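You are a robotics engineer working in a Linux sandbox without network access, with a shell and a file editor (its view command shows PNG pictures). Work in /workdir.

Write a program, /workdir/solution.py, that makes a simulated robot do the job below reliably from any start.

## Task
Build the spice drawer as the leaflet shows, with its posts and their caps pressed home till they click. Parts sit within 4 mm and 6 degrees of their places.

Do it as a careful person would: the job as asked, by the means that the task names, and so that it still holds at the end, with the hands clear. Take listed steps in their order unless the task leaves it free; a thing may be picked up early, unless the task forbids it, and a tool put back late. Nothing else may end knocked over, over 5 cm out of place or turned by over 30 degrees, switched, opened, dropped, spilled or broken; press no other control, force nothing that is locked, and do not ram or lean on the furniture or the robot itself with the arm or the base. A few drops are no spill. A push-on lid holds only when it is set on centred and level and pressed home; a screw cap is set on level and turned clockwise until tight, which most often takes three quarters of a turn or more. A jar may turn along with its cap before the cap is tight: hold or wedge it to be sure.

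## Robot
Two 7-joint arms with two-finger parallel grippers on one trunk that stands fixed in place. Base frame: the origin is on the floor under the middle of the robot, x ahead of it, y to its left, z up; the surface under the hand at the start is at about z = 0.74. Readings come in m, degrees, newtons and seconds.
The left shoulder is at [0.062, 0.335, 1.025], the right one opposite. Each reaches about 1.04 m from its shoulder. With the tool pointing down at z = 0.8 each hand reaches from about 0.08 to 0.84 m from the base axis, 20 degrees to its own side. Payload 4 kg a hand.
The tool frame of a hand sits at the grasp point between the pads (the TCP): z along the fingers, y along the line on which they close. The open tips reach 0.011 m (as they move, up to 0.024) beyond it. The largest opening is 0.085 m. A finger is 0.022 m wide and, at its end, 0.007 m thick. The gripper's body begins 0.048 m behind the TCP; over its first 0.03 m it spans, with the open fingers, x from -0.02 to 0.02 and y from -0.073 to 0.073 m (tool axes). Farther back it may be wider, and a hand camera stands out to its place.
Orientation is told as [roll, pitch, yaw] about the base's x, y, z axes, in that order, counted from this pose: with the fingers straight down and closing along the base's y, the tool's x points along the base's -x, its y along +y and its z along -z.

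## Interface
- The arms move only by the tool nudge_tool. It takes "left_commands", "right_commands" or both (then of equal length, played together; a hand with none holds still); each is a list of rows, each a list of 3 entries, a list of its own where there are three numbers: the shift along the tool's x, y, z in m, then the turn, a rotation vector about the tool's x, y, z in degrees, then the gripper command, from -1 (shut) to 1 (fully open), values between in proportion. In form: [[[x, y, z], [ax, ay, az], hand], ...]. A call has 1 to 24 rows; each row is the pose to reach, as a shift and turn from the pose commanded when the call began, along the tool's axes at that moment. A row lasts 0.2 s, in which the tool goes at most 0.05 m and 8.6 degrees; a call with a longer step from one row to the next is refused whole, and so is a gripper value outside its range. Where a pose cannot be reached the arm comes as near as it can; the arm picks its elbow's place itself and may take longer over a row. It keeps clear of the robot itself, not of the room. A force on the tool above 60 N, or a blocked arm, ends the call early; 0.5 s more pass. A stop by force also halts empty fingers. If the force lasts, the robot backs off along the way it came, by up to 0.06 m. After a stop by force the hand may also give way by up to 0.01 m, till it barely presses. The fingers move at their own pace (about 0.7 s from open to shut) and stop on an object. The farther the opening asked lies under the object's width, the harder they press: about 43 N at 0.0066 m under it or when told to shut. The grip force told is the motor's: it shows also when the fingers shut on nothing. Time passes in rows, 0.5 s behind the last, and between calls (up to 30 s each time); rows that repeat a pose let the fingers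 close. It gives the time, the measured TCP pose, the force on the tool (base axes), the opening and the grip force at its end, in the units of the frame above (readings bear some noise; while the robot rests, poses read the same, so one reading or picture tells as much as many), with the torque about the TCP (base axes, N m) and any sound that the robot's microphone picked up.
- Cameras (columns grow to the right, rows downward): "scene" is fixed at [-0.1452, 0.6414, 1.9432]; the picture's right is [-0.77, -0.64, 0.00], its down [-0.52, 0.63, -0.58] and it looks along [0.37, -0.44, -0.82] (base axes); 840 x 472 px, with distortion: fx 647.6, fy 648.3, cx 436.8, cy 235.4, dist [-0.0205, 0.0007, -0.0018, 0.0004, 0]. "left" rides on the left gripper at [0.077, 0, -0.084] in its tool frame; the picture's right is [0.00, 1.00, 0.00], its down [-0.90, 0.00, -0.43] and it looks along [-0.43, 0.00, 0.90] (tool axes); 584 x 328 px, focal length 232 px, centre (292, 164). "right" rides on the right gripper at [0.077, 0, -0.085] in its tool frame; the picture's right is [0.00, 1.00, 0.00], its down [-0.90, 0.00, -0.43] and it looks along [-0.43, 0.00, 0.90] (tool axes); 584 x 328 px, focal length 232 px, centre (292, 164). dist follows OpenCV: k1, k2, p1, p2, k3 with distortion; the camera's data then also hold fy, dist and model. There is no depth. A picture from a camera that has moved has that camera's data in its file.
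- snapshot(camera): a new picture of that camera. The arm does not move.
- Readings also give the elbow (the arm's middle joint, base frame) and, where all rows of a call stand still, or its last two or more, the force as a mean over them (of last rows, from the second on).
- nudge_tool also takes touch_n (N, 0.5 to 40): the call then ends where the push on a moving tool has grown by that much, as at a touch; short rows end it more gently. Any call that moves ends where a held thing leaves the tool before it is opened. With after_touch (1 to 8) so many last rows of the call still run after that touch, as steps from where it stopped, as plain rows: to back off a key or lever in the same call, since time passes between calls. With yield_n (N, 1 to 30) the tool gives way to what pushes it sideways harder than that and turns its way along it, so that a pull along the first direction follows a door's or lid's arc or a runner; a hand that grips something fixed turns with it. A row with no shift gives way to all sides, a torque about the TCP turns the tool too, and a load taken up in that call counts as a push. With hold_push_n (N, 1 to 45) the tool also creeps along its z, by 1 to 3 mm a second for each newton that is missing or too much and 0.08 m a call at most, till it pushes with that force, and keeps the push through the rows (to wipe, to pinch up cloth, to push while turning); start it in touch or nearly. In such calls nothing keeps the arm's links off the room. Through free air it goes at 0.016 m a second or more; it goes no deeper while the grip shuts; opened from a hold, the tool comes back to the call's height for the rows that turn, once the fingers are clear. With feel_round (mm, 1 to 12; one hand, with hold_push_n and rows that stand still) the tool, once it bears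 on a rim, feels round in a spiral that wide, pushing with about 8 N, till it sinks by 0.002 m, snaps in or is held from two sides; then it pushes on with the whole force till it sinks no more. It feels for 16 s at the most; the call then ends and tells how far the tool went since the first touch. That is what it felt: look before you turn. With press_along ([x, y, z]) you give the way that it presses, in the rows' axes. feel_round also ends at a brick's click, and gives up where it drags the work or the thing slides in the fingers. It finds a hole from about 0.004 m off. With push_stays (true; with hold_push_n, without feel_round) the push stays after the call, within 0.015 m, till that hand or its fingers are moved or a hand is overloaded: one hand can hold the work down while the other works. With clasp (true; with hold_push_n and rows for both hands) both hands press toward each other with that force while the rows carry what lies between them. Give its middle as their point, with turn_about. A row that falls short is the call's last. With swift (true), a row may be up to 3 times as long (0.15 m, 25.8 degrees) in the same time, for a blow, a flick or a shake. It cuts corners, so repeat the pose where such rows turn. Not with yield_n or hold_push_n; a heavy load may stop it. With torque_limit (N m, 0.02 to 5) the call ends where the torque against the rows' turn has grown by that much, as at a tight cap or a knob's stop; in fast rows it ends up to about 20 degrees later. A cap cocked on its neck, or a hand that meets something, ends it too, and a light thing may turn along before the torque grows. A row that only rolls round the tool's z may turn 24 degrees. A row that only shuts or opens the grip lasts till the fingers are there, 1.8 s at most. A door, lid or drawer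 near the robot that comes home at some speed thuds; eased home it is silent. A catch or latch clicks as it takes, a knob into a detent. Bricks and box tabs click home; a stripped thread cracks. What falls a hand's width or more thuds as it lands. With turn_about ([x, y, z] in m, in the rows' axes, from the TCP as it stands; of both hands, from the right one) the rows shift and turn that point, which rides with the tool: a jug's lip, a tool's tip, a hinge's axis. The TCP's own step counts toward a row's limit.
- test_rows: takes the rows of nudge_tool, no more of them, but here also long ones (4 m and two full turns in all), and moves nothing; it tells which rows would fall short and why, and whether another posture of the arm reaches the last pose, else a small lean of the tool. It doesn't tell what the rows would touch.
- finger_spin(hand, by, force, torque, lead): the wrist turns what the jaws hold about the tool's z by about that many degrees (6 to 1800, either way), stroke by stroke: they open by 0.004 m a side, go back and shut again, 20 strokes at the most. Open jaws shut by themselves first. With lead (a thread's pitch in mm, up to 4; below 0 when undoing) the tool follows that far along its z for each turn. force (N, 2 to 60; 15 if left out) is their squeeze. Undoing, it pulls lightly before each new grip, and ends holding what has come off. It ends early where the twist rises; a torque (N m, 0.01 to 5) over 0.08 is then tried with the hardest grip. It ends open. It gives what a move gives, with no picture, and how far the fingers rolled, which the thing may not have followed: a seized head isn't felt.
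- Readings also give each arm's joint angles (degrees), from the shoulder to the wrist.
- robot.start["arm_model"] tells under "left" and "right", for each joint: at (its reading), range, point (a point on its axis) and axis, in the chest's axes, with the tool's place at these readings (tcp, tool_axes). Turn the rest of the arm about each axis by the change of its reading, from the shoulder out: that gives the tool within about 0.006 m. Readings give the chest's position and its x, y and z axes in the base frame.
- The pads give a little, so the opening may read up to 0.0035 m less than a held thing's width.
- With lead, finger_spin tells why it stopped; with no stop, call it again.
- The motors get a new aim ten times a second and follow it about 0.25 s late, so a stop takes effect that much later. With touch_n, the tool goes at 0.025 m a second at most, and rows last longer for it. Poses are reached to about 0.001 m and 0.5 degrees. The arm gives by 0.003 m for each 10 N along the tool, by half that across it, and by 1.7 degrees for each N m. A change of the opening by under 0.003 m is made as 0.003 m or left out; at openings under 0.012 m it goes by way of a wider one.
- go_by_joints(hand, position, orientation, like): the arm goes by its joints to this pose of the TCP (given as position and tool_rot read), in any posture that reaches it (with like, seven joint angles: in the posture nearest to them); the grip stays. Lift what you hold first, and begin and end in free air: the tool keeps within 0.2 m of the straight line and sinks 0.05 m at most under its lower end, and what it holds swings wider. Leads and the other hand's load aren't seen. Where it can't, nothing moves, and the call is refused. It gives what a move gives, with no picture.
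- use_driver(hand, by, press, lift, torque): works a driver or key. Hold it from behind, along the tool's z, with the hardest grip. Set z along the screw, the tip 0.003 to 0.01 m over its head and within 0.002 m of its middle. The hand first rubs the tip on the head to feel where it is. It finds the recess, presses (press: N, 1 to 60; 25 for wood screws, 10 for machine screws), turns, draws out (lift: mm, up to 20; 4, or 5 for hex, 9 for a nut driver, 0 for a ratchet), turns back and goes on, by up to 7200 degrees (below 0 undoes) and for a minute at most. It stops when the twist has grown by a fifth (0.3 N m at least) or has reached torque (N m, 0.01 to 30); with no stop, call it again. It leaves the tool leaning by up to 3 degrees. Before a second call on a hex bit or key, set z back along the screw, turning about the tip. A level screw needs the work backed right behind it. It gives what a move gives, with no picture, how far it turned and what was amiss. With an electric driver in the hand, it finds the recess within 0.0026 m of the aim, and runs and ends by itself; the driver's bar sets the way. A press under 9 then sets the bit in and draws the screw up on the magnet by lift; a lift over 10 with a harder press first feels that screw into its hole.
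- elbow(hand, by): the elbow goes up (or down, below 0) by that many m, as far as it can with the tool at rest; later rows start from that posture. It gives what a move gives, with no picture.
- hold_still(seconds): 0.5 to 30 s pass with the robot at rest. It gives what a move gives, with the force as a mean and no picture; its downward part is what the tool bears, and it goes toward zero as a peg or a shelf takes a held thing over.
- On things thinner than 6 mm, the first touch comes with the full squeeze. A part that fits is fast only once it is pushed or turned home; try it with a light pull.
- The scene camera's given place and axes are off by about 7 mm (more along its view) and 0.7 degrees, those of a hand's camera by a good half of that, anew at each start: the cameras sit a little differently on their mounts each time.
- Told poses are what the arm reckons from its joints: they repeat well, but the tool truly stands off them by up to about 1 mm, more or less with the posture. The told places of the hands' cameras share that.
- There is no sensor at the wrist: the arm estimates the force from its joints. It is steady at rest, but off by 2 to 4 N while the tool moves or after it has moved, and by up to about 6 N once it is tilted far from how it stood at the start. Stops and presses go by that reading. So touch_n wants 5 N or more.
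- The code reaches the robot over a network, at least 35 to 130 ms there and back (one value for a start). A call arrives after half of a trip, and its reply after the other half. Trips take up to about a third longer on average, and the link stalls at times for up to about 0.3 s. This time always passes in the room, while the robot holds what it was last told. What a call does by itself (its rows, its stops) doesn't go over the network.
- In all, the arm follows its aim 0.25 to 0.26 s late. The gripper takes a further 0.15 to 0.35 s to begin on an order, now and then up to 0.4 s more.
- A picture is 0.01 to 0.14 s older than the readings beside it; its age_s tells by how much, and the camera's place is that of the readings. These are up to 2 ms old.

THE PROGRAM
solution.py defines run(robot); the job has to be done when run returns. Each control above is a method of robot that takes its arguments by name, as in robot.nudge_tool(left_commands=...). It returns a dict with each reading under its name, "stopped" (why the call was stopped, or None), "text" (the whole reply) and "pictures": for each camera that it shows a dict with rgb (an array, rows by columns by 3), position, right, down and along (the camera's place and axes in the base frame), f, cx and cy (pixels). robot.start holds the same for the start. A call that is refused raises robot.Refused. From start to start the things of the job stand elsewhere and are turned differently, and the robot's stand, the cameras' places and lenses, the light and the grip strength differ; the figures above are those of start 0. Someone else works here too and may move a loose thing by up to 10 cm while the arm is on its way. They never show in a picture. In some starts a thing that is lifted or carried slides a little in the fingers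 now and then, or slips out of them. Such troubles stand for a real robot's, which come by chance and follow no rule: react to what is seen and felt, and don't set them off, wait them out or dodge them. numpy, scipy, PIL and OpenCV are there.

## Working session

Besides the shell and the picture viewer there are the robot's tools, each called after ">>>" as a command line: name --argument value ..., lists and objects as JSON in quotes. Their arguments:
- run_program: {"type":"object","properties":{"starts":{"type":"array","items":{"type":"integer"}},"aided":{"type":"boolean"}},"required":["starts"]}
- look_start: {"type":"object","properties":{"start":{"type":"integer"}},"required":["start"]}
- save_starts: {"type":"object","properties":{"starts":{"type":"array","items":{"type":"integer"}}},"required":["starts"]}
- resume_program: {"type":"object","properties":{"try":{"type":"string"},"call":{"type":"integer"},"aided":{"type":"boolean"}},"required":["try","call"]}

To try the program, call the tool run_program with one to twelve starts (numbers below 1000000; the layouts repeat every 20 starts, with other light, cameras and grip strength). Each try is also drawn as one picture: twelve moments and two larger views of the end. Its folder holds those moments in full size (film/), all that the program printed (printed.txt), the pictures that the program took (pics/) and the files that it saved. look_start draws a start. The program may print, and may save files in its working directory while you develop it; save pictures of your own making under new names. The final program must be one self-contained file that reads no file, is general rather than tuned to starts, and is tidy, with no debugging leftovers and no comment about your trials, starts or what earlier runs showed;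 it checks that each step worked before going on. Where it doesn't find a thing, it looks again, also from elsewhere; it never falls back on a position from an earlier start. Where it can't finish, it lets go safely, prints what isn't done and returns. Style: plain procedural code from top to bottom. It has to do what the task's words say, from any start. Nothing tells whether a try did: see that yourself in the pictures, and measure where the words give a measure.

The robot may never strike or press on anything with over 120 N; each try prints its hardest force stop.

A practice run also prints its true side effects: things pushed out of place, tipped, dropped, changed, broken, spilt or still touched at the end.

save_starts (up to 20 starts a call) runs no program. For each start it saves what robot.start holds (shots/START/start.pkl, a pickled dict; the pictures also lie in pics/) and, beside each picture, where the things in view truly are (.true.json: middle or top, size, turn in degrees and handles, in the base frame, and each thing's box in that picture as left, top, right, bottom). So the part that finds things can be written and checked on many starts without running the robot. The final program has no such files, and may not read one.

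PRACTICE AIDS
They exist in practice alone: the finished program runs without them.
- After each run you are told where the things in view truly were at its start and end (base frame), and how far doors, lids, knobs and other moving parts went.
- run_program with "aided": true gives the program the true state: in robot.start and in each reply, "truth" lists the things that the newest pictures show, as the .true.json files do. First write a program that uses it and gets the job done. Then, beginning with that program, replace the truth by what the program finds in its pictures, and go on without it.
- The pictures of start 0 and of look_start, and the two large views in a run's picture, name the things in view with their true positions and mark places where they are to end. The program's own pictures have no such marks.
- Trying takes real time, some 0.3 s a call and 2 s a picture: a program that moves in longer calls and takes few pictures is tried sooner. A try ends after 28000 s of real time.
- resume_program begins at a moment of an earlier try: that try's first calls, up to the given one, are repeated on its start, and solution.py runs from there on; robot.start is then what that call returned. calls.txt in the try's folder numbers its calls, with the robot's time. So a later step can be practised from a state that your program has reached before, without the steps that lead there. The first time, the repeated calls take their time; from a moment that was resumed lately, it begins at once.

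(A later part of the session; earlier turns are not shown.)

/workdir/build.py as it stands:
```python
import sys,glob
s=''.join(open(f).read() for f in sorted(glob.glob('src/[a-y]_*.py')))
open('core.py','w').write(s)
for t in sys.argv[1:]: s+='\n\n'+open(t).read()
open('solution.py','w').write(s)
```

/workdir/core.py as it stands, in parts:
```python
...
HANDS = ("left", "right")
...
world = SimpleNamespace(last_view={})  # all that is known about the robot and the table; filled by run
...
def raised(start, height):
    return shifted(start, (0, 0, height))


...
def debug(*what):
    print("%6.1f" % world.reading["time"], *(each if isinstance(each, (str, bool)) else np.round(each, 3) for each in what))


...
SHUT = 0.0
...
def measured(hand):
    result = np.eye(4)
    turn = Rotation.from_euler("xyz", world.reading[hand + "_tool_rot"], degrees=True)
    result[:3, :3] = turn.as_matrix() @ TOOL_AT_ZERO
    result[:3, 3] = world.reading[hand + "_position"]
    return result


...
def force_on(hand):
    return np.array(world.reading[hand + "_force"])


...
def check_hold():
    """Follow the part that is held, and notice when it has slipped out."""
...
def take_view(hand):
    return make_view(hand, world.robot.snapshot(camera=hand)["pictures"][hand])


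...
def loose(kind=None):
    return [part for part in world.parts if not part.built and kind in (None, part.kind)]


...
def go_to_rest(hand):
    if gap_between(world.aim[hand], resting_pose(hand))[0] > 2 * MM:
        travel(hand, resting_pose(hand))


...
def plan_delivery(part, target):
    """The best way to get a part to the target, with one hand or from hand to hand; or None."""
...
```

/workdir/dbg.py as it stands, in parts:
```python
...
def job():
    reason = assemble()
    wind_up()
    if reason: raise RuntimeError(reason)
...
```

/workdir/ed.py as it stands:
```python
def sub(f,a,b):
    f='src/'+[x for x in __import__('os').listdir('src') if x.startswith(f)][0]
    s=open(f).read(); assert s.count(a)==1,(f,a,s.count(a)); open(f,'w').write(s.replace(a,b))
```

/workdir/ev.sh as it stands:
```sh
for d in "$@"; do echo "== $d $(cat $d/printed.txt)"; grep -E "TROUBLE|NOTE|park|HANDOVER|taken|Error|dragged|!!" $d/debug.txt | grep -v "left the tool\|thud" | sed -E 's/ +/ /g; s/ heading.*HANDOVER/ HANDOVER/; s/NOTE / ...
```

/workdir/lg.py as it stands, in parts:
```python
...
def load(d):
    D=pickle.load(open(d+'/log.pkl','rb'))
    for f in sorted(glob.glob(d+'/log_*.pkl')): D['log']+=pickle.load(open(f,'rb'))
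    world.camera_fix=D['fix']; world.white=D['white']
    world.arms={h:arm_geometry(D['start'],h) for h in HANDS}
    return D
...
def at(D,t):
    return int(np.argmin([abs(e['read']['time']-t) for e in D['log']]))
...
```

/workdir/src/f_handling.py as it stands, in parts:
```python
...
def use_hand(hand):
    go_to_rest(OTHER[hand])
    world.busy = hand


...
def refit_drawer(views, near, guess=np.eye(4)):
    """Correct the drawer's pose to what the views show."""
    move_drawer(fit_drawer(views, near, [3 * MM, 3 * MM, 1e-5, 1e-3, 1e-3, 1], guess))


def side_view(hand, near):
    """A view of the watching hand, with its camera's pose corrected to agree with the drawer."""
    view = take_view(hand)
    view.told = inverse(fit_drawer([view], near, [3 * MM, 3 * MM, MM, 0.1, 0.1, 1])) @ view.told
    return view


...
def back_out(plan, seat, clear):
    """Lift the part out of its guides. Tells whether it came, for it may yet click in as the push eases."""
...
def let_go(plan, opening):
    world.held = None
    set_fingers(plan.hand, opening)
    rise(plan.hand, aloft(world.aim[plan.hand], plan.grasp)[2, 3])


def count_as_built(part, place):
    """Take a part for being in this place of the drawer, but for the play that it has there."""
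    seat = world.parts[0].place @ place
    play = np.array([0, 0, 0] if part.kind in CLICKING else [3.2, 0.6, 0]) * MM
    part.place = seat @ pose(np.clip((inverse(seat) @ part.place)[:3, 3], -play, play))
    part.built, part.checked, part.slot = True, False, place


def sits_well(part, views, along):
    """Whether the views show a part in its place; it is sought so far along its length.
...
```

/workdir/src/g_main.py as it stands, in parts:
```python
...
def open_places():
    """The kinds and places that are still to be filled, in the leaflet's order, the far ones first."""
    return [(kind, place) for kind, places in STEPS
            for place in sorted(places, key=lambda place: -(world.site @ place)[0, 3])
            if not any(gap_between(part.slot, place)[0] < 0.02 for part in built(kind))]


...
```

```bash
cd /workdir; python3 - <<'EOF'
from ed import sub
sub('f_', '''    world.missed, world.finds, world.clicked = world.missed[:-2], [], False
''', '''    world.missed, world.finds = world.missed[:-2], []
''')
sub('f_', '''    part, hand, grasp = plan.part, plan.hand, plan.grasp
    use_hand(hand)
''', '''    part, hand, grasp = plan.part, plan.hand, plan.grasp
    world.clicked = False
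    use_hand(hand)
''')
EOF
grep -n "CK" runs/036_start320/debug.txt | tail -8; grep -n "^89[0-3] " runs/036_start320/calls.txt; cat mkres.py; cat src/c_vision.py
```

```text
472:CK 706 1172.3
503:CK 745 1225.4
534:CK 781 1275.7
565:CK 822 1339.7
590:CK 862 1393.7
709:CK 1018 1712.7
735:CK 1059 1782.7
759:CK 1098 1839.3
890:890 1439.9 s nudge_tool
891:891 1440.9 s nudge_tool
892:892 1441.7 s nudge_tool
893:893 1442.5 s go_by_joints
# usage: mkres.py checkpoint.pkl [extra.py]
import sys,base64,subprocess,re
subprocess.run(['python3','build.py','dbg.py'])
n=int(re.findall(r'\d+',sys.argv[1])[-1])
s=open('solution.py').read()+'\nRESUME=(%d,%r)\n'%(n,base64.b64encode(open(sys.argv[1],'rb').read()))
if len(sys.argv)>2: s+=open(sys.argv[2]).read()
open('solution.py','w').write(s)


# ---------------------------------------------------------------- pictures


def edge_field(rgb):
    """For each pixel, an edge's normal as (cos, sin) of twice its angle, scaled by its clarity."""
    smooth = cv2.GaussianBlur(np.log(rgb + 25), (0, 0), 0.7)
    across = cv2.Sobel(smooth, cv2.CV_32F, 1, 0) / 8
    down = cv2.Sobel(smooth, cv2.CV_32F, 0, 1) / 8
    xx, xy, yy = (across * across).sum(2), (across * down).sum(2), (down * down).sum(2)
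    floor = max(10 * np.median(xx + yy), 0.025 ** 2)
    return np.dstack([xx - yy, 2 * xy]) / (xx + yy + floor)[..., None]


def make_view(hand, picture):
    told = np.eye(4)
    axes = np.column_stack([picture["right"], picture["down"], picture["along"]])
    told[:3, :3], told[:3, 3] = Rotation.from_matrix(axes).as_matrix(), picture["position"]
    rgb = np.asarray(picture["rgb"], np.float32)
    world.last_view[hand] = SimpleNamespace(
        hand=hand, told=told, focal=picture["f"], centre=np.array([picture["cx"], picture["cy"]]) - 0.5,
        rgb=rgb, edges=edge_field(rgb), tool=measured(hand),
        hands=[(measured(each), hand_boxes(opening_of(each))[:11 if each == hand else None])
               for each in HANDS])
    return world.last_view[hand]


def take_view(hand):
    return make_view(hand, world.robot.snapshot(camera=hand)["pictures"][hand])


def camera_of(view):
    return view.told @ world.camera_fix[view.hand]


def project(view, points):
    """Pixels of points, and their depths."""
    local = transform(inverse(camera_of(view)), points)
    depth = np.maximum(local[:, 2], MM)
    return local[:, :2] / depth[:, None] * view.focal + view.centre, depth


def sample(image, pixels, interpolation=cv2.INTER_LINEAR):
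    return cv2.remap(image, pixels.astype(np.float32), None, interpolation)


def in_picture(view, pixels, margin=3):
    height, width = view.rgb.shape[:2]
    return ((pixels > margin) & (pixels < [width - 1 - margin, height - 1 - margin])).all(-1)


def hidden(view, points, blockers):
    """Which points lie behind one of the blockers (pose, boxes) or behind a hand."""
    result = np.zeros(len(points), bool)
    for place, boxes in [*blockers, *view.hands]:
        into = inverse(place)
        start = transform(into, points)
        ray = transform(into, camera_of(view)[:3, 3]) - start + 1e-9
        low = (boxes[:, 0] + 0.1 * MM - start[:, None]) / ray[:, None]
        high = (boxes[:, 1] - 0.1 * MM - start[:, None]) / ray[:, None]
        enter, leave = np.minimum(low, high).max(2), np.maximum(low, high).min(2)
        result |= ((enter < leave) & (leave > 0.004) & (enter < 1)).any(1)
    return result


def visible_edges(view, bodies, blockers):
    """The edge points of the bodies (shape, pose) that the view shows, with their directions."""
    points = np.vstack([transform(place, shape.points) for shape, place in bodies])
    directions = np.vstack([shape.directions @ place[:3, :3].T for shape, place in bodies])
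    rays = points - camera_of(view)[:3, 3]
    rays /= np.linalg.norm(rays, axis=1, keepdims=True)
    pixels, depth = project(view, points)
    keep = in_picture(view, pixels) & (depth > 0.02) & (np.abs((rays * directions).sum(1)) < 0.985)
    points, directions = points[keep], directions[keep]
    keep = ~hidden(view, points, [*blockers, *((place, shape.boxes) for shape, place in bodies)])
    return points[keep], directions[keep]


def edge_geometry(view, points, directions, frame):
    """Pixels and normals of edge points, and how the pixels follow a small move of the frame."""
    pixels, depth = project(view, points)
    axes = camera_of(view)[:3, :3].T
    slope = (pixels - view.centre) / view.focal
    follow_point = (axes[:2] - slope[:, :, None] * axes[2]) * (view.focal / depth)[:, None, None]
    tangents = np.einsum("nij,nj->ni", follow_point, directions)
    tangents /= np.linalg.norm(tangents, axis=1, keepdims=True)
    by_shift = follow_point @ frame[:3, :3]
    by_turn = np.cross(transform(inverse(frame), points)[:, None], by_shift) * np.pi / 180
    return pixels, tangents[:, ::-1] * [1, -1], np.concatenate([by_shift, by_turn], axis=2)


def edge_support(view, pixels, normals):
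    """How clearly the picture has an edge with that normal there, from -1 to 1."""
    field = sample(view.edges, pixels)
    return (field[..., 0] * (normals[:, 0] ** 2 - normals[:, 1] ** 2)
            + field[..., 1] * 2 * normals[:, 0] * normals[:, 1])


def edge_offsets(view, pixels, normals, radius):
    """How far along its normal the nearest clear edge lies from each pixel, and a weight."""
    steps = np.arange(-radius - 1, radius + 1.01, 0.5)
    line = pixels[:, None] + steps[:, None] * normals[:, None]
    tangents = (normals[:, ::-1] * [1, -1])[:, None]
    profile = sum(sample(view.rgb, line + side * tangents, cv2.INTER_CUBIC) for side in (-1, 0, 1))
    slope = np.linalg.norm(profile[:, 2:] - profile[:, :-2], axis=2)
    before, here, after = slope[:, :-2], slope[:, 1:-1], slope[:, 2:]
    support = edge_support(view, line[:, 2:-2].transpose(1, 0, 2), normals).T
    merit = (here >= before) & (here >= after)
    merit = merit * np.maximum(support, 0) * np.exp(-0.5 * (steps[2:-2] / radius) ** 2) * here ** 0.5
    rows, best = np.arange(len(pixels)), merit.argmax(1)
    before, here, after = before[rows, best], here[rows, best], after[rows, best]
    offsets = steps[2:-2][best] + 0.25 * (before - after) / np.minimum(before - 2 * here + after, -1e-6)
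    return np.clip(offsets, -radius, radius), np.maximum(support[rows, best], 0) * (merit[rows, best] > 0)


def moved_by(frame, step):
    """The motion in the base frame that moves frame by step (shift and turn along its axes)."""
    return frame @ pose(step[:3], step[3:]) @ inverse(frame)


def sweep(bodies, frame, views, blockers, spans, count):
    """Distinct steps of the frame, within the spans, that put many edge points on edges."""
    seen = [(view, *visible_edges(view, bodies, blockers)) for view in views]
    seen = [(view, *edge_geometry(view, points, directions, frame))
            for view, points, directions in seen if len(points)]
    if not seen or not any(spans):
        return []
    pace = np.sqrt(np.vstack([(jacobian ** 2).sum(1) for *_, jacobian in seen]).mean(0))
    sizes = np.ceil(np.array(spans) * pace / 1.1)
    while np.prod(2 * sizes + 1) > 20000:
        sizes = np.ceil(sizes * 0.9 - 0.3 * (sizes > 1))
    axes = [np.linspace(-span, span, int(2 * size + 1)) for span, size in zip(spans, sizes)]
    steps = np.stack(np.meshgrid(*axes), axis=-1).reshape(-1, 6).astype(np.float32)
    total = np.zeros(len(steps))
    for view, pixels, normals, jacobian in seen:
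        shifts = (steps @ jacobian.reshape(-1, 6).T.astype(np.float32)).reshape(len(steps), -1, 2)
        total += edge_support(view, shifts + pixels.astype(np.float32), normals).sum(1)
    peaks = []
    for _ in range(count):
        peaks.append(steps[total.argmax()].astype(float))
        total[np.linalg.norm((steps - peaks[-1]) * pace, axis=1) < 2.5] = -np.inf
    return peaks


def refine(bodies, frame, views, blockers, first, spread):
    """Move the bodies by a first step of the frame, then onto the nearest edges, held by spread."""
    motion = moved_by(frame, first)
    bodies, frame = [(shape, motion @ place) for shape, place in bodies], motion @ frame
    seen = [(view, *visible_edges(view, bodies, blockers)) for view in views]
    seen = [entry for entry in seen if len(entry[1])]
    stiffness, step, hits = np.diag(1 / np.array(spread) ** 2), np.zeros(6), []
    for radius in (2.5, 2, 1.5, 1.5, 1.5):
        matrix, vector, hits, now = stiffness.copy(), -stiffness @ step, [], moved_by(frame, step)
        for view, points, directions in seen:
            pixels, normals, jacobian = edge_geometry(
                view, transform(now, points), directions @ now[:3, :3].T, now @ frame)
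            offsets, weights = edge_offsets(view, pixels, normals, radius)
            hits += list((weights > 0.25) & (np.abs(offsets) < 0.9))
            weights = weights / (1 + (offsets / (0.35 * radius)) ** 2)
            rows = np.einsum("ni,nij->nj", normals, jacobian)
            matrix += rows.T @ (rows * weights[:, None])
            vector += rows.T @ (offsets * weights)
        step = step + np.linalg.solve(matrix, vector)
    return SimpleNamespace(motion=moved_by(frame, step) @ motion, share=sum(hits) / max(len(hits), 1),
                           count=len(hits), merit=sum(hits) - 0.35 * len(hits))


def fit(bodies, frame, views, blockers, spans, spread, guesses=2):
    """The motion that makes the edges of the bodies (shape, pose) match the views.

    The frame is searched within the spans, but a match away from where the bodies are
    thought to be has to be clearly better. Also tells the share of edge points on edges.
    """
    near = refine(bodies, frame, views, blockers, np.zeros(6), spread)
    near.merit += 3 + 0.03 * near.count
    others = [refine(bodies, frame, views, blockers, step, spread)
              for step in sweep(bodies, frame, views, blockers, spans, guesses)]
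    return max([near, *others], key=lambda result: result.merit)


def fit_camera(hand, views, bottom):
    """Find how the camera sits on its mount, together with the pose of the bottom it sees."""
    shape = SHAPES["bottom"]
    stiffness = np.diag(1 / np.array([6 * MM] * 3 + [0.7] * 3 + [0.05, 0.05, 1e-6, 1e-3, 1e-3, 10]) ** 2)
    for radius in (10, 8, 6, 4, 3, 2, 1.5, 1.5, 1.5):
        fix = world.camera_fix[hand]
        matrix, hits = stiffness.copy(), []
        vector = -stiffness @ np.concatenate([fix[:3, 3], turn_of(fix), np.zeros(6)])
        for view in views:
            points, directions = visible_edges(view, [(shape, bottom)], [])
            top = transform(inverse(bottom), points)[:, 2] > -0.1 * MM
            if not top.any():
                continue
            pixels, normals, by_bottom = edge_geometry(view, points[top], directions[top], bottom)
            by_camera = -edge_geometry(view, points[top], directions[top], camera_of(view))[2]
            offsets, weights = edge_offsets(view, pixels, normals, radius)
            hits.append((weights > 0.25) & (np.abs(offsets) < 0.6))
            weights = weights / (1 + (offsets / (0.3 * radius)) ** 2)
            rows = np.einsum("ni,nij->nj", normals, np.concatenate([by_camera, by_bottom], axis=2))
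            matrix += rows.T @ (rows * weights[:, None])
            vector += rows.T @ (offsets * weights)
        step = np.linalg.solve(matrix, vector)
        world.camera_fix[hand] = fix @ pose(step[:3], step[3:6])
        bottom = bottom @ pose(step[6:9], step[9:])
    return bottom, np.concatenate(hits).mean() if hits else 0.0
```

```bash
cd /workdir; cat src/d_finding.py src/d_stray.py
```

```text
# ---------------------------------------------------------------- finding the parts

TABLE_Z, MAT_Z, RACK_Z = 0.740, 0.743, 0.744
CELL = 2 * MM
COUNTS = {"post": 4, "front": 1, "back": 1, "long divider": 1, "side": 2, "short divider": 3,
          "long rail": 2, "short rail": 2, "cap": 4}
COLOURS = {  # against the white of the bottom: log of brightness, log of red over blue
    "bottom": (0, 0), "post": (-0.3, -0.05), "front": (-0.5, -0.3), "back": (-0.55, 0.72),
    "side": (-0.55, 0.72), "short divider": (-1.05, 0.5), "long divider": (-1.05, 0.5),
    "long rail": (0, -0.05), "short rail": (0, -0.05), "cap": (-1.3, -0.1), "table": (-0.3, 0.3)}


def new_part(kind, place):
    return SimpleNamespace(kind=kind, shape=SHAPES[kind], place=place, built=False, checked=False, vague=False)


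def all_but(*parts):
    return [part for part in world.parts if not any(part is other for other in parts)]


def loose(kind=None):
    return [part for part in world.parts if not part.built and kind in (None, part.kind)]


def built(*kinds):
    return [part for part in world.parts if part.built and (not kinds or part.kind in kinds)]


def lose(part):
    world.parts = all_but(part)
    world.lost.append(part)
    world.searched = False


def is_astray(part):
    """Whether a part is tipped over or rests on other things."""
    return part.place[2, 2] < 0.995 or part.place[2, 3] + part.shape.low[2] > RACK_Z + 4 * MM


def blockers_but(*parts):
    return [(part.place, part.shape.boxes) for part in all_but(*parts)]


def likeness(kind, colours, tolerance=0.6):
    logs = np.log(colours + 0.02)
    brightness, warmth = COLOURS[kind]
    return np.exp(-0.5 * ((logs.mean(-1) - brightness) / tolerance) ** 2
                  - 0.5 * ((logs[..., 0] - logs[..., 2] - warmth) / 0.18) ** 2)


def top_view(views, height, region):
    """The views laid onto a level plane: their mean edge field and colour, and their weight."""
    size = np.round((region[1] - region[0]) / (4 * CELL)).astype(int)
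    coarse = np.stack(np.meshgrid(*map(np.arange, size)), axis=-1).reshape(-1, 2) * 4 + 1.5
    coarse = np.column_stack([coarse * CELL + region[0], np.full(len(coarse), height)])
    plane = np.array([[CELL, 0, region[0, 0]], [0, CELL, region[0, 1]], [0, 0, height], [0, 0, 1]])
    total = np.zeros((*4 * size[::-1], 6), np.float32)
    for view in views:
        camera = camera_of(view)
        pixels, depth = project(view, coarse)
        weight = 0.027 * (camera[2, 3] - height) / np.linalg.norm(coarse - camera[:3, 3], axis=1) ** 4
        near = in_picture(view, pixels, 8) & (depth > 0.02) & (weight > 0.08)
        if not near.any():
            continue
        near[near] = ~hidden(view, coarse[near], blockers_but())
        weight = (np.minimum(weight, 1) * near).reshape(size[::-1]).astype(np.float32)
        weight = cv2.resize(cv2.erode(weight, np.ones((2, 2))), None, fx=4, fy=4)[..., None]
        lens = np.diag([view.focal, view.focal, 1.0])
        lens[:2, 2] = view.centre
        flat = cv2.warpPerspective(view.rgb, lens @ inverse(camera)[:3] @ plane, tuple(4 * size),
                                   flags=cv2.INTER_LINEAR | cv2.WARP_INVERSE_MAP)
        total += weight * np.dstack([edge_field(flat), flat / world.white[view.hand], 0 * weight + 1])
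    weight = total[..., 5:]
    return total[..., :2] / (weight + 0.2), total[..., 2:5] / (weight + 1e-6), weight[..., 0]


def floors_of(kind):
    """Rails and caps are laid out on the table, the other parts mostly in racks."""
    return [TABLE_Z] if kind in ("long rail", "short rail", "cap") else [TABLE_Z, RACK_Z]


def likely_places(kind, views, region):
    """Where the top of an upright part shows its outline and colour, best first."""
    shape = SHAPES[kind]
    rest = pose((0, 0, (MAT_Z if kind == "bottom" else floors_of(kind)[-1]) - shape.low[2]))
    points, directions = transform(rest, shape.points), shape.directions
    level = np.abs(directions[:, 2]) < 0.1
    level &= points[:, 2] > points[level, 2].max() - MM
    edges, colours, _ = top_view(views, points[level, 2].max(), region)
    rim, slants = points[level, :2], np.arctan2(directions[level, 1], directions[level, 0])
    middle, half = rim.mean(0), np.ptp(rim, axis=0) / 2
    face = middle + (rim - middle) * np.where(half < 4 * MM, 0, 0.7)
    outermost = np.abs(rim - middle) > half - MM
    around = (rim + 6 * MM * np.sign(rim - middle) * outermost)[outermost.any(1)]
    radius = int(np.linalg.norm(around, axis=1).max() / CELL) + 2
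    maps = np.pad(np.dstack([edges, likeness(kind, colours)]), [(radius, radius)] * 2 + [(0, 0)])
    best = np.zeros(edges.shape[:2], np.float32)
    best_yaw = best.copy()
    for yaw in np.arange(0, np.pi, min(2 / radius, 0.15)):
        into_cells = np.array([[np.cos(yaw), np.sin(yaw)], [-np.sin(yaw), np.cos(yaw)]]) / CELL
        template = np.zeros((2 * radius + 1, 2 * radius + 1, 3), np.float32)
        for spots, channel, values in ((rim, 0, -np.cos(2 * (slants + yaw))),
                                       (rim, 1, -np.sin(2 * (slants + yaw))),
                                       (face, 2, 0.7), (around, 2, -0.35)):
            columns, rows = np.round(spots @ into_cells + radius).astype(int).T
            np.add.at(template, (rows, columns, channel), values / len(spots))
        score = cv2.matchTemplate(maps, template, cv2.TM_CCORR)
        best_yaw[score > best], best = yaw, np.maximum(best, score)
    places = []
    while best.max() > 0.4 and len(places) < 16:
        row, column = np.unravel_index(best.argmax(), best.shape)
        cell, yaw = np.array([column, row]), best_yaw[row, column]
        places.append((best.max(), flat_pose(*region[0] + cell * CELL, 0, np.degrees(yaw)) @ rest))
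        reach = 0.6 * radius * np.array([np.cos(yaw), np.sin(yaw)])
        cv2.line(best, np.int32(cell - reach), np.int32(cell + reach), 0, 12)
    return places


def nearest_views(views, point, count=8):
    views = [view for view in views if in_picture(view, project(view, point[None])[0], -40)[0]]
    return sorted(views, key=lambda view: np.linalg.norm(view.told[:3, 3] - point))[:count]


def refit(part, views, spans, *ignored):
    """Correct a loose part's pose; spans are along it, across it, up, and about the vertical."""
    middle = middle_of(part)
    radius = np.linalg.norm(part.shape.high - part.shape.low) / 2
    frame = flat_pose(*middle, yaw_of(part.place))
    result = fit([(part.shape, part.place)], frame, nearest_views(views, middle), blockers_but(part, *ignored),
                 [*spans[:3], 0, 0, np.degrees(spans[3] / radius)],
                 [3 * MM, 3 * MM, MM if spans[2] else 1e-5, 0.01, 0.01, 3])
    result.place = result.motion @ part.place
    return result


def overlaps(shape, place, margin):
    """Whether a part would be inside a known one, grown by the margin."""
    core = np.clip(shape.outline, shape.low + 2 * MM, shape.high - 2 * MM)
    return any((box_distance(transform(inverse(other.place) @ place, core), other.shape.hull).min(1)
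                < margin).mean() > 0.1 for other in world.parts)


def find_upright(kind, views, region):
    """Add the parts of a kind that stand as they are laid out to the known ones, the others to the lost."""
    shape, doubtful = SHAPES[kind], [SimpleNamespace(share=0, place=world.parts[0].place)]
    for _, place in likely_places(kind, views, region):
        if len(loose(kind)) == COUNTS[kind] or overlaps(shape, place, 4 * MM):
            continue
        fits = [refit(new_part(kind, place @ pose(turn=(0, 0, turn))), views, np.array([6, 2, 3, 2]) * MM)
                for turn in ((0, 180) if kind in ("front", "back") else (0,))]
        best = max(fits, key=lambda result: result.merit)
        debug(kind, best.share, best.count, best.place[:3, 3], yaw_of(best.place))
        if best.share < 0.45:
            doubtful.append(best)
            continue
        low = best.place[2, 3] + shape.low[2]
        floor = min(floors_of(kind), key=lambda height: abs(height - low))
        world.parts.append(new_part(kind, raised(best.place, floor - low)))
        if floor == RACK_Z:
            world.fixed.append(rack_under(world.parts[-1]))
    hint = max(doubtful, key=lambda result: result.share).place
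    world.lost += [new_part(kind, hint) for _ in range(COUNTS[kind] - len(loose(kind)))]


def region_round(point, reach):
    return np.array([point[:2] - reach, point[:2] + reach])


def looking_at(point, distance, heading, tilt):
    """The tool pose whose camera looks at the point."""
    tool = tool_pose((0, 0, 0), heading, tilt)
    return shifted(tool, point - tool[:3, :3] @ (CAMERA_IN_TOOL + distance * CAMERA_VIEW))


def within_reach(hand, tool):
    """This pose, or one as near to it as the arm reaches with ease."""
    for _ in range(15):
        if strain_at(hand, tool) < 3:
            break
        tool = shifted(tool, 0.02 * unit((world.arms[hand][0] + [0.35, 0, 0] - tool[:3, 3]) * [1, 1, 0]))
    return tool


def look_from(hand, tool):
    travel(hand, within_reach(hand, tool))
    return take_view(hand)


def look_round(hand, point):
    """Views of a point on the table, from above and from all sides."""
    cloud, views = obstacles(world.parts), []
    for lean in [(0, 0, 0)] + [(20 * np.cos(way), 20 * np.sin(way), 0) for way in np.arange(6) * np.pi / 3]:
        choices = []
        for heading in range(0, 360, 30):
            wanted = pose((*point[:2], TABLE_Z), lean) @ looking_at(np.zeros(3), 0.32, heading, 25)
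            tool = within_reach(hand, raised(wanted, world.ceiling - SAFE_Z))
            choices.append((strain_at(hand, tool) + 25 * gap_between(wanted, tool)[0]
                            + gap_between(world.aim[hand], tool)[1] / 60, tool))
        for cost, tool in sorted(choices, key=lambda choice: choice[0]):
            if np.isfinite(cost) and clearance(tool, WIDE_OPEN, cloud) > 0.014 and arm_gap(hand, tool) > 0.16:
                views.append(look_from(hand, tool))
                break
    return views


def resting_pose(hand):
    return tool_pose((0.48 if holds(hand) else 0.33, 0.5 * SIDE[hand], 1.08), -110 * SIDE[hand], 0)


def go_to_rest(hand):
    if gap_between(world.aim[hand], resting_pose(hand))[0] > 2 * MM:
        travel(hand, resting_pose(hand))


def find_bottom(hand):
    for x, y in (0.58, 0), (0.5, 0.15), (0.5, -0.15), (0.68, -0.1), (0.68, 0.1):
        point = np.array([x, y, TABLE_Z])
        view = look_from(hand, looking_at(point, 0.4, -90 * SIDE[hand], 25))
        for score, place in likely_places("bottom", [view], region_round(point, 0.36))[:1]:
            debug("bottom", score, place[:3, 3], yaw_of(place))
            if score > 0.7:
                return place, view
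    raise Trouble("the drawer's bottom is not in sight")


def white_of(views, bottom):
    spots = transform(bottom, np.array([[0.06 * a, 0.04 * b, 0] for a, b in CORNERS]))
    return np.median([sample(view.rgb, project(view, spots)[0][None]) for view in views], axis=(0, 1, 2))


def survey(hand):
    """Look at the bottom from all round and over the hand's half of the table; calibrate."""
    bottom, view = find_bottom(hand)
    middle, side, views = bottom[:3, 3], SIDE[hand], [view]
    for distance, heading, tilt in (0.3, 130, 0), (0.3, 180, 0), (0.36, 90, 45), (0.3, 40, 10), (
            0.32, 0, 45), (0.25, -20, 20):
        views.append(look_from(hand, looking_at(middle, distance, -heading * side, tilt)))
    for x, y in [(0.12, y) for y in (0.05, 0.2, 0.35, 0.5)] + [(-0.15, y) for y in (0.5, 0.35, 0.2, 0.05)]:
        views.append(look_from(hand, looking_at(middle + [x, y * side, 0], 0.35, -30 * side, 25)))
    go_to_rest(hand)
    world.camera_fix[hand] = np.eye(4)
    bottom = fit_camera(hand, views[:7], bottom)[0]
    bottom, share = fit_camera(hand, views, bottom)
    world.white[hand] = white_of(views[:7], bottom)
    debug(hand, share, bottom[:3, 3], yaw_of(bottom), world.camera_fix[hand][:3, 3] * 1e3)
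    if share < 0.62 - 0.06 * world.troubles:
        raise Trouble("the pictures of the drawer's bottom do not agree")
    return bottom, views


def map_table(views, region):
    """Find the bare stretches of the table, and the leaflet that leans behind the bottom."""
    colours, weight = top_view(views, TABLE_Z, region)[1:]
    logs = np.log(cv2.GaussianBlur(colours, (0, 0), 1) + 0.02)
    rough = np.linalg.norm(cv2.morphologyEx(logs, cv2.MORPH_GRADIENT, np.ones((3, 3))), axis=2) > 0.2
    bare = (likeness("table", colours, 1.5) > 0.5) & ~rough & (weight > 0.2)
    specks = cv2.connectedComponentsWithStats(np.uint8(~bare))
    bare |= specks[2][specks[1], cv2.CC_STAT_AREA] < 60
    world.room = cv2.distanceTransform(np.pad(np.uint8(bare), 1), cv2.DIST_L2, 5)[1:-1, 1:-1] * CELL
    world.region = region

    paper = np.uint8((likeness("bottom", colours, 1.5) > 0.5) & (weight > 0.1))
    bottom = world.parts[0]
    outline = np.int32((transform(bottom.place, bottom.shape.outline)[:, :2] - region[0]) / CELL)
    cv2.fillConvexPoly(paper, cv2.convexHull(outline), 0)
    paper[:, :int(outline[:, 0].mean())] = 0
    paper = cv2.morphologyEx(paper, cv2.MORPH_OPEN, np.ones((11, 11)))
    rows = np.flatnonzero(paper.any(1))
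    if len(rows) < 50:
        return
    edge = np.column_stack([paper[rows].argmax(1), rows]) * CELL + region[0]
    quarter = len(edge) // 4
    steps = edge[quarter:] - edge[:-quarter]
    frame = flat_pose(0, 0, TABLE_Z, -np.degrees(np.median(np.arctan2(steps[:, 0], steps[:, 1]))))
    edge = edge @ frame[:2, :2]
    foot = np.median(edge[:, 0])
    along = edge[np.abs(edge[:, 0] - foot) < 12 * MM, 1]
    up, along = (each.ravel() for each in np.meshgrid(
        np.arange(0, 0.32, 0.012), np.arange(along.min() - 0.01, along.max() + 0.02, 0.012)))
    world.fixed.append(transform(frame, np.column_stack([foot + 0.45 * up, along, 0.008 + 0.9 * up])))


# ---------------------------------------------------------------- finding what has fallen or been moved


def straight_edges(view):
    """The rays to both ends of each straight edge in the picture."""
    logs = np.log(view.rgb + 25)
    detector = cv2.createLineSegmentDetector(scale=1.0, quant=1.5)
    found = []
    for channel in (100 * logs.mean(2) - 320, 250 * (logs[..., 0] - logs[..., 1]) + 100):
        lines = detector.detect(np.uint8(np.clip(cv2.GaussianBlur(channel, (0, 0), 0.8), 0, 255)))[0]
        found += [] if lines is None else list(lines.reshape(-1, 2, 2))
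    ends = np.array([line for line in found if np.linalg.norm(line[0] - line[1]) > 14]).reshape(-1, 2, 2)
    return np.dstack([(ends - view.centre) / view.focal, np.ones((len(ends), 2))]) @ camera_of(view)[:3, :3].T


def support_along(view, points, directions, blur=0):
    """How clearly the view shows edges at these points (any array of them) that run these ways."""
    local = np.float32(transform(inverse(camera_of(view)), points))
    ways = np.float32(directions @ camera_of(view)[:3, :3])
    slope = local[..., :2] / np.maximum(local[..., 2:], MM)
    x, y = np.moveaxis(ways[..., :2] - slope * ways[..., 2:], -1, 0)
    pixels = (slope * view.focal + view.centre).reshape(-1, 2)
    rows = np.resize(pixels, (len(pixels) // 1000 + 1, 1000, 2))
    field = sample(cv2.GaussianBlur(view.edges, (0, 0), blur) if blur else view.edges, rows)
    field = field.reshape(-1, 2)[:len(pixels)].reshape(slope.shape)
    return (field[..., 0] * (y * y - x * x) - field[..., 1] * 2 * x * y) / (x * x + y * y + 0.01)


def lines_in_space(views):
    """The ends of the straight edges that several views agree on and that no known part explains."""
    seen = [(camera_of(view)[:3, 3], straight_edges(view)) for view in views]
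    lines, scores = [], []
    for eye, rays in seen:
        eyes = np.vstack([np.tile(other, (len(each), 1)) for other, each in seen if each is not rays]) - eye
        others = np.vstack([each for _, each in seen if each is not rays])
        planes = unit(np.cross(others[:, 0], others[:, 1]))
        offsets = (planes * eyes).sum(1)
        for pair in rays:
            ends = (offsets[:, None] / (planes @ pair.T + 1e-12))[..., None] * pair
            middles = ends.mean(1) - eyes
            between = (np.cross(others[:, 0], middles) * np.cross(middles, others[:, 1])).sum(1) > 0
            over_table = (np.abs(eye[2] + ends[..., 2] - TABLE_Z - 0.098) < 0.102).all(1)
            ends = eye + ends[between & over_table & (np.abs(offsets) > 0.025)]
            if len(ends):
                points = np.linspace(ends[:, 0], ends[:, 1], 10, axis=1)[:, 1:-1]
                ways = unit(ends[:, 1:] - ends[:, :1])
                score = np.mean([support_along(view, points, ways) for view in views], axis=(0, 2))
                lines.append(ends[score.argmax()])
                scores.append(score.max())
    lines, scores, kept = np.reshape(lines, (-1, 2, 3)), np.array(scores), []
    for place, boxes in blockers_but():
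        points = transform(inverse(place), np.linspace(lines[:, 0], lines[:, 1], 5).reshape(-1, 3))
        scores[(box_distance(points, boxes).min(1) < 2.5 * MM).reshape(5, -1).mean(0) > 0.7] = 0
    while scores.max(initial=0) > 0.25:
        start, end = lines[scores.argmax()]
        kept.append((start, end))
        in_line = np.linalg.norm(np.cross(lines - start, unit(end - start)), axis=2).max(1) < 2 * MM
        near = np.linalg.norm(lines.mean(1) - (start + end) / 2, axis=1) < np.linalg.norm(end - start)
        scores[in_line & near] = 0
    return kept


def outline_scores(half, places, views):
    """For each pose of a box about its middle, how well the edges that face the views match them."""
    points, directions = box_edges([np.array([-half, half])], lambda length: np.arange(0.1, 1, 0.2))
    faces = np.sign(points) * (1 - directions)
    turns, middles = places[:, :3, :3].transpose(0, 2, 1), places[:, None, :3, 3]
    total, count = 0, 0
    for view in views:
        eyes = np.einsum("nij,nkj->nki", turns, camera_of(view)[:3, 3] - middles)
        facing = (faces * eyes > half).any(2) * np.sqrt(directions @ half)
        total += (facing * support_along(view, points @ turns + middles, directions @ turns)).sum(1)
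        count += facing.sum(1)
    return total / count


def boxes_on(start, end, half, views):
    """The best poses of a box, long along its x, that has this line as an edge; each with its score."""
    along = Rotation.align_vectors([unit(end - start)], [[1, 0, 0]])[0].as_rotvec(degrees=True)
    count = int(6.3 * np.linalg.norm(half[1:]) / (1.5 * MM)) + 12
    rolls = np.tile(np.eye(4), (count, 1, 1))
    rolls[:, :3, :3] = Rotation.from_rotvec(np.arange(count)[:, None] * [2 * np.pi / count, 0, 0]).as_matrix()
    places = np.concatenate([pose((start + end) / 2, along) @ rolls @ pose(half * [0, 1, side]) for side in (-1, 1)])
    sunk = places[:, 2, 3] - np.abs(places[:, 2, 1:3]) @ half[1:] < TABLE_Z - 4 * MM
    scores = outline_scores(half, places, views) - sunk
    scores[(scores < np.roll(scores, 1)) | (scores < np.roll(scores, -1))] = -1
    play = abs(half[0] - np.linalg.norm(end - start) / 2) + 6 * MM
    slides = np.array([pose((shift, 0, 0)) for shift in np.arange(-play, play, 1.5 * MM)])
    for place in places[scores.argsort()[-5:]]:
        scores = outline_scores(half, place @ slides, views)
        yield scores.max(), place @ slides[scores.argmax()]


def settle(shape, place, frame, views, slide):
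    """Correct a pose in all ways, searching so far along the frame's x."""
    result = fit([(shape, place)], frame, views, blockers_but(), [slide, 0, 0, 0, 0, 0], [3 * MM] * 3 + [5] * 3, 1)
    result.place, result.frame = result.motion @ place, result.motion @ frame
    return result


def colour_match(kind, half, place, views):
    """How much the faces that a box shows to the views have the colour of this kind of part."""
    if kind == "post":  # its bare metal mirrors whatever is near
        return 0.5
    spots = np.array([spot for spot in product((-1, -0.6, 0, 0.6, 1), repeat=3) if (np.abs(spot) == 1).sum() == 1])
    points, blockers = transform(place, spots * half), [*blockers_but(), (place, np.array([[-half, half]]))]
    total, count = 0, 1e-9
    for view in views:
        pixels = project(view, points)[0]
        areas = (np.abs(spots) == 1) @ (1 / half) * (in_picture(view, pixels) & ~hidden(view, points, blockers))
        total += areas @ likeness(kind, sample(view.rgb, pixels[None])[0] / world.white[view.hand], 0.8)
        count += areas.sum()
    return total / count


def plausibility(part, place):
    """A part falls the shortest way, and more often the right way up."""
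    shifts = transform(place, part.shape.corners) - transform(part.place, part.shape.corners)
    shifts[:, 2] -= shifts[:, 2].mean()
    return 10 * place[2, 2] - 0.2 * np.linalg.norm(shifts, axis=1).mean() / MM


def find_anywhere(part, lines, views, point):
    """The pose of a lost part near the point, from the lines that could be its long edges; or None."""
    body = part.shape.hull[0]
    half = np.sort(body[1] - body[0])[::-1] / 2
    plain = make_shape([np.array([-half, half])])
    guesses = [guess for start, end in lines if 0.4 < np.linalg.norm(end - start) / half[0] < 2.4
               for guess in boxes_on(start, end, half, views)]
    places = []
    for _, place in sorted(guesses, key=lambda guess: -guess[0]):
        if len(places) < 20 and not overlaps(plain, place, 0) and all(
                gap_between(place, other)[0] > 4 * MM for other in places):
            places.append(place)
    boxes = [settle(plain, place, place, views, 0) for place in places]
    flips = [turn @ pose(-body.mean(0)) for turn in QUARTER_TURNS
             if np.allclose(np.abs(turn[:3, :3] @ (body[1] - body[0])), 2 * half)]
    best, least = None, 0.17 - 0.01 * min(world.troubles, 4)
    for each in sorted(boxes, key=lambda result: -result.merit)[:4]:
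        result = max((settle(part.shape, each.place @ flip, each.place, views, 10 * MM) for flip in flips),
                     key=lambda result: result.merit + plausibility(part, result.place))
        quality = (result.share * outline_scores(half, result.frame[None], views)[0]
                   * colour_match(part.kind, half, result.frame, views) ** 0.25
                   * np.exp(-(np.linalg.norm(result.frame[:2, 3] - point[:2]) / 0.25) ** 2)
                   * 0.85 ** sum(np.linalg.norm(result.frame[:3, 3] - spot) < 0.01 for spot in world.finds))
        debug("  candidate", part.kind, quality, result.share, result.frame[:3, 3], result.place[2, :3])
        if quality > least and not overlaps(plain, result.frame, 0):
            best, least = result.place, quality
    return best


def drawer_guess(views):
    """The motion on the table after which the drawer's edges best match the views."""
    bottom, parts = world.parts[0].place, built()
    seen = []
    for view in views[::2]:
        points, directions = visible_edges(view, [(part.shape, part.place) for part in parts], [])
        step = len(points) // 250 + 1
        seen.append((view, points[::step], directions[::step]))
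    shifts = np.array(list(product(*[np.arange(-0.125, 0.126, 0.005)] * 2, [0])))
    guesses = []
    for yaw in range(-30, 31, 2):
        turn = moved_by(bottom, np.array([0, 0, 0, 0, 0, yaw]))
        total = sum(support_along(view, transform(turn, points) + shifts[:, None], ways @ turn[:3, :3].T, 1.5).sum(1)
                    for view, points, ways in seen)
        guesses.append((total.max(), shifted(turn, shifts[total.argmax()])))
    return max(guesses, key=lambda guess: guess[0])[1]
```

```bash
cd /workdir; cat lg.py | head -40; cat > t63.py <<'EOF'
from lg import *
D=load('runs/036_start320'); i=at(D,1437.1); e=D['log'][i] if isinstance(D,dict) else D[i]
print(e['read']['time'],repr(e['held'][2].round(5).tolist()))
print([p for p in e['parts'] if p[0]=='bottom'])
EOF
python3 t63.py
```

```text
import pickle,glob,time,sys
from core import *
from off import draw,tile,tpose,layout_truth
np.set_printoptions(precision=2,suppress=True,linewidth=170)
def load(d):
    D=pickle.load(open(d+'/log.pkl','rb'))
    for f in sorted(glob.glob(d+'/log_*.pkl')): D['log']+=pickle.load(open(f,'rb'))
    world.camera_fix=D['fix']; world.white=D['white']
    world.arms={h:arm_geometry(D['start'],h) for h in HANDS}
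    return D
def view_of(D,i):
    e=D['log'][i]; world.reading=e['read']
    pic={**e['pic'],'rgb':cv2.imdecode(e['pic']['rgb'],1)}
    v=make_view(e['hand'],pic); v.e=e
    world.parts=[]
    for k,p,b in e['parts']:
        q=new_part(k,p); q.built=b; world.parts.append(q)
    return v
def overlay(v,s=3,held=True):
    b=[(p.shape,p.place) for p in world.parts if p.built]
    h=v.e['held']; hb=[]
    if h and h[1]==v.hand: hb=[(SHAPES[h[0]],v.tool@inverse(h[2]))]
    im=draw(v,b,s,[(p,sh.boxes) for sh,p in hb])
    if hb: im=draw(v,hb,s,(),(0,0,255),im)
    return im
def at(D,t):
    return int(np.argmin([abs(e['read']['time']-t) for e in D['log']]))
def pair(D,t):
    ii=[i for i,e in enumerate(D['log']) if abs(e['read']['time']-t)<0.06]
    return pair_at(D,ii[0])
def pair_at(D,i):
    side=view_of(D,i+1); own=view_of(D,i)
    k,h,g=own.e['held']; place=own.tool@inverse(g)
    part=min(loose(k),key=lambda p:np.linalg.norm(p.place[:3,3]-place[:3,3])); part.place=place
    plan=SimpleNamespace(hand=h,grasp=SimpleNamespace(tool=g.copy()))
    near=flat_pose(*place[:3,3],yaw_of(place))
    refit_drawer(own,near); side.told=inverse(fit_drawer(side,near,[3*MM,3*MM,MM,.1,.1,1]))@side.told
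    return part,plan,own,side
1437.1 [[0.00014, 1.0, -2e-05, -0.0001], [0.99592, -0.00014, 0.09022, -0.00033], [0.09022, -4e-05, -0.99592, 0.02724], [0.0, 0.0, 0.0, 1.0]]
[('bottom', array([[-0.  ,  1.  , -0.  ,  0.49],
       [-1.  , -0.  ,  0.  , -0.  ],
       [ 0.  ,  0.  ,  1.  ,  0.76],
       [ 0.  ,  0.  ,  0.  ,  1.  ]]), True)]
```

```bash
cd /workdir; cat > ex5.py <<'EOF'

RESUME=(891,RESUME[1])
def resumed():
    cap=min(loose('cap'),key=lambda p:np.linalg.norm(p.place[:2,3]-[0.4,-0.53]))
    place=min((p for k,p in open_places()),key=lambda p:np.linalg.norm((world.parts[0].place@p)[:2,3]-[0.57,0.14]))
    plan=plan_delivery(cap,world.parts[0].place@place)
    world.held=plan; world.busy='right'; world.clicked=False
    world.aim={h:measured(h) for h in HANDS}; world.aim['right']=raised(world.aim['right'],-0.004)
    world.asked={'right':SHUT,'left':0.0296}
    check_hold(); place=place@plan.turn
    debug('came',back_out(plan,world.parts[0].place@place,0.0195),force_on('right'),world.clicked)
    if world.clicked:
        count_as_built(cap,place); let_go(plan,plan.release)
        own=take_view('right'); refit_drawer([own],cap.place); debug('sits',sits_well(cap,[own,side_view('left',cap.place)],0)); go_to_rest('left')
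    else:
        go_to_rest('left')
    job()
EOF
python3 mkres.py runs/036_start320/ck_0862.pkl ex5.py
```

```text
(no output)
```

>>> resume_program --try "036_start320" --call 891 --aided true

```text
start 320: the program ran to its end; ended at 1860 s after 231 calls; force stops 0; side effects: none; picture: runs/037_start320/film.png
truly, at the start (base frame, m): drawer bottom middle [0.485, 0.0, 0.751], turned -90.0 degrees; drawer front middle [0.465, 0.218, 0.777], turned 0.0 degrees; drawer back middle [0.465, 0.278, 0.777], turned -180.0 degrees; drawer side middle [0.545, -0.215, 0.777], turned 0.0 degrees; long rail middle [0.43, 0.392, 0.747], turned 0.0 degrees; short rail middle [0.323, 0.017, 0.747], turned -99.0 degrees; drawer side middle [0.545, -0.26, 0.777], turned 0.0 degrees; long rail middle [0.444, 0.482, 0.747], turned 179.0 degrees; short rail middle [0.315, -0.273, 0.747], turned 82.0 degrees; short divider middle [0.545, -0.305, 0.773], turned 0.0 degrees; short divider middle [0.545, -0.35, 0.773], turned 0.0 degrees; short divider middle [0.545, -0.395, 0.773], turned 0.0 degrees; long divider middle [0.465, 0.33, 0.773], turned 0.0 degrees; corner post middle [0.405, -0.22, 0.796], turned -90.0 degrees; corner post middle [0.405, -0.28, 0.796], turned -90.0 degrees; corner post middle [0.405, -0.34, 0.796], turned -90.0 degrees
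truly, at the end (base frame, m): drawer bottom middle [0.48, -0.009, 0.751], turned -87.0 degrees; drawer front middle [0.386, -0.015, 0.792], turned -87.0 degrees; drawer back middle [0.563, -0.005, 0.792], turned 93.0 degrees; drawer side middle [0.472, 0.126, 0.792], turned 3.0 degrees; long rail middle [0.394, -0.014, 0.832], turned -87.0 degrees; short rail middle [0.474, 0.126, 0.832], turned -177.0 degrees; long rail middle [0.566, -0.006, 0.832], turned 93.0 degrees; short rail middle [0.487, -0.145, 0.832], turned 3.0 degrees; short divider middle [0.483, -0.074, 0.788], turned 3.0 degrees; short divider middle [0.48, -0.009, 0.788], turned 3.0 degrees; short divider middle [0.476, 0.055, 0.788], turned 3.0 degrees; long divider middle [0.479, -0.009, 0.788], turned -87.0 degrees; corner post middle [0.559, 0.131, 0.799], turned -87.0 degrees; corner post middle [0.572, -0.141, 0.799], turned -87.0 degrees; corner post middle [0.387, 0.122, 0.799], turned -87.0 degrees; corner post middle [0.401, -0.149, 0.799], turned -87.0 degrees
DONE 21
```

```bash
cd /workdir; head -30 runs/037_start320/debug.txt | cut -c1-150; head -14 runs/037_start320/replies.txt | cut -c1-200; sh ev.sh runs/037_start320
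```

```text
1444.6 came True [ -0.9  -0.7 -12.1] False
CK 897 1448.8
1448.8 BUILD cap right 0.45 [0.57 0.14] to [0.57 0.14] heading 89.909 tilt 5.2 [ 0.   -1.56 26.31] 0.047 
1449.7   watch 1.938 [0.39 0.31 0.95]
1454.3   drawer right 0.233 669 [ 0.84 -0.73  0.  ] [-0.   -0.   -0.35]
1454.3 TROUBLE Trouble( the drawer is not where it was [ 0.48 -0.    0.76]
   !! 905 1462.3 stopped (right hand): the held thing left the tool; the commanded pose is now the measured one ['heard: thud']
1462.3 TROUBLE Trouble( the cap has slipped out [ 0.55 -0.06  0.95]
1499.0   drawer right 0.212 7618 [-5.88 -4.75  0.  ] [-0.   0.   1.1]
1499.0   drawer right 0.609 8459 [ -5.42 -38.58   0.01] [0.   0.   0.89]
1499.0   candidate cap 0.301 0.927 [0.56 0.1  0.85] [ 0.01 -0.01  1.  ]
1499.0   candidate cap 0.083 0.586 [0.73 0.05 0.77] [ 0.82 -0.07  0.57]
1499.0   candidate cap 0.08 0.533 [0.73 0.05 0.77] [-0.64 -0.05 -0.76]
1499.0   candidate cap 0.128 0.616 [0.56 0.09 0.84] [0.03 1.   0.06]
1499.0 NOTE found cap [0.56 0.1  0.85] [ 0.01 -0.01  1.  ] 0.588
1499.0   placed back 0.609 637 [0.04 0.05 0.  ] [-0.    0.    0.18]
1499.0   placed long divider 0.747 801 [-0.77 -0.06  0.  ] [0.   0.   0.38]
1499.0   placed side 0.914 58 [ 0.47 -0.69  0.  ] [-0.   -0.    0.03]
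1499.0   placed short divider 0.74 512 [-0.01  0.2   0.  ] [ 0.   -0.   -0.15]
1499.0   placed short divider 0.766 552 [0.05 0.06 0.  ] [ 0.   -0.    0.04]
1499.0   placed long rail 0.816 419 [ 0.88 -0.42  0.  ] [0.   0.   0.06]
1499.0   placed long rail 0.779 466 [-1.48 -0.81  0.  ] [-0. -0.  0.]
1499.0   placed short rail 0.813 252 [0.8  0.51 0.  ] [-0.    0.   -0.12]
1499.0   placed short divider 0.764 567 [0.51 0.07 0.  ] [ 0. -0.  0.]
1499.0   confirm cap 0.927 260 160.8 [-0.    0.01 -0.  ]
1556.7   drawer left 0.587 7146 [-0.31  0.71  0.01] [-0.    0.    0.06]
1556.7   candidate cap 0.416 0.861 [0.56 0.1  0.85] [ 0.02 -0.    1.  ]
1556.7   candidate cap 0.419 0.868 [0.56 0.1  0.85] [ 0.02 -0.    1.  ]
1556.7   candidate cap 0.061 0.492 [ 0.76 -0.01  0.8 ] [ 0.02  0.81 -0.58]
1556.7   candidate cap 0.089 0.528 [0.75 0.06 0.8 ] [-0.82  0.04 -0.57]
892 1442.0 hold_ right [0.5711, 0.1344, 0.8681] [-0.6, 0.1, -0.8] [-0.03, -0.34, -0.21] 0.0308 42.1 [ 33  61 -23  40  17  76  42]  heard: snap
893 1443.0 nudge right [0.57, 0.1343, 0.87] [-2.1, 0.0, -9.2] [0.05, -0.41, -0.24] 0.0308 41.8 [ 33  61 -23  41  17  76  42] 
894 1443.8 nudge right [0.5707, 0.1334, 0.8875] [-2.0, -2.0, -11.3] [0.34, -0.3, -0.23] 0.0308 41.7 [ 33  60 -23  40  16  77  42] 
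895 1444.6 go_by right [0.5715, 0.1346, 0.8933] [-0.9, -0.7, -12.1] [0.26, -0.35, -0.16] 0.0312 41.8 [ 33  59 -23  39  16  78  42] 
896 1446.8 go_by left [0.362, 0.4044, 1.0143] [1.1, -0.1, 2.2] [-0.04, 0.07, 0.08] 0.0296 0.0 [-101   23  -96  113   13   61  116] 
897 1448.8 go_by left [0.3297, 0.4998, 1.0802] [-0.1, -0.8, 0.2] [0.26, 0.05, -0.17] 0.0296 0.0 [-100   27  -98   97   27   87  108] 
898 1449.7 go_by right [0.5703, 0.1346, 0.8967] [0.1, 2.3, -9.8] [-0.13, 0.0, -0.23] 0.0312 42.2 [ 34  60 -23  37  16  80  42] 
899 1452.1 go_by left [0.3622, 0.4043, 1.0144] [-0.5, 0.8, 0.5] [-0.01, -0.09, 0.18] 0.0296 0.1 [-101   23  -96  113   14   62  115] 
900 1454.3 go_by left [0.3939, 0.3078, 0.9489] [-0.1, -0.8, 1.1] [0.1, -0.07, 0.05] 0.0296 0.0 [-83  26 -83 127   6  34 122] 
902 1456.8 go_by left [0.3621, 0.4042, 1.0142] [0.1, -0.9, 0.6] [0.2, -0.09, 0.25] 0.0296 0.0 [-102   23  -97  113   13   61  116] 
903 1458.9 go_by left [0.3304, 0.5001, 1.08] [-0.1, -1.0, -0.5] [0.16, 0.06, 0.06] 0.0296 0.0 [-99  27 -98  97  27  87 108] 
904 1461.1 go_by right [0.5699, 0.0029, 0.9654] [17.8, 25.3, 14.5] [0.25, -0.05, -0.31] 0.0315 41.5 [ 16  41 -27  65  14  68  53] 
905 1462.3 go_by right [0.5501, -0.0616, 0.9658] [-0.2, -1.7, 3.1] [0.13, -0.21, -0.19] 0.0 33.7 [ 12  39 -29  68  16  74  56] stopped (right hand): the held thing left the tool; the commanded pose is
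906 1463.7 nudge right [0.5484, -0.0599, 0.9604] [-1.3, 1.4, 0.6] [-0.11, -0.36, -0.33] 0.0101 0.0 [ 12  40 -29  68  15  74  56] 
== runs/037_start320 DONE 21
1454.3 TROUBLE Trouble( the drawer is not where it was [ 0.48 -0. 0.76]
1462.3 TROUBLE Trouble( the cap has slipped out [ 0.55 -0.06 0.95]
1499.0 found cap [0.56 0.1 0.85] [ 0.01 -0.01 1. ] 0.588
1556.7 found cap [0.56 0.1 0.85] [ 0.02 -0. 1. ] 1.137
1636.0 gone 0.297 0.263
1636.0 found cap [0.56 0.13 0.85] [-0. -0.01 1. ] 3.036
 !! 1001 1689.3 None ['heard: pop']
```

```bash
cd /workdir; python3 - <<'EOF'
from ed import sub
sub('f_', '''        if world.clicked:
            debug("NOTE late click")
''', '''        if world.clicked or force_on(hand)[2] < -9:
            debug("NOTE late click")
''')
sub('f_', '''    """Lift the part out of its guides. Tells whether it came, for it may yet click in as the push eases."""
''', '''    """Lift the part out of its guides, unless it has gone home after all and holds fast. Tells whether it came."""
''')
EOF
sed -i 's/; world.clicked=False$//; s/^RESUME=(891,RESUME\[1\])/RESUME=(891,RESUME[1])\n_take=take_reply\ndef take_reply(r):\n    if not hasattr(world,"fresh"): world.fresh=1; world.clicked=False\n    return _take(r)/' ex5.py; cat ex5.py | head -12; python3 mkres.py runs/036_start320/ck_0862.pkl ex5.py
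```

```text
RESUME=(891,RESUME[1])
_take=take_reply
def take_reply(r):
    if not hasattr(world,"fresh"): world.fresh=1; world.clicked=False
    return _take(r)
def resumed():
    cap=min(loose('cap'),key=lambda p:np.linalg.norm(p.place[:2,3]-[0.4,-0.53]))
    place=min((p for k,p in open_places()),key=lambda p:np.linalg.norm((world.parts[0].place@p)[:2,3]-[0.57,0.14]))
    plan=plan_delivery(cap,world.parts[0].place@place)
    world.held=plan; world.busy='right'
    world.aim={h:measured(h) for h in HANDS}; world.aim['right']=raised(world.aim['right'],-0.004)
```

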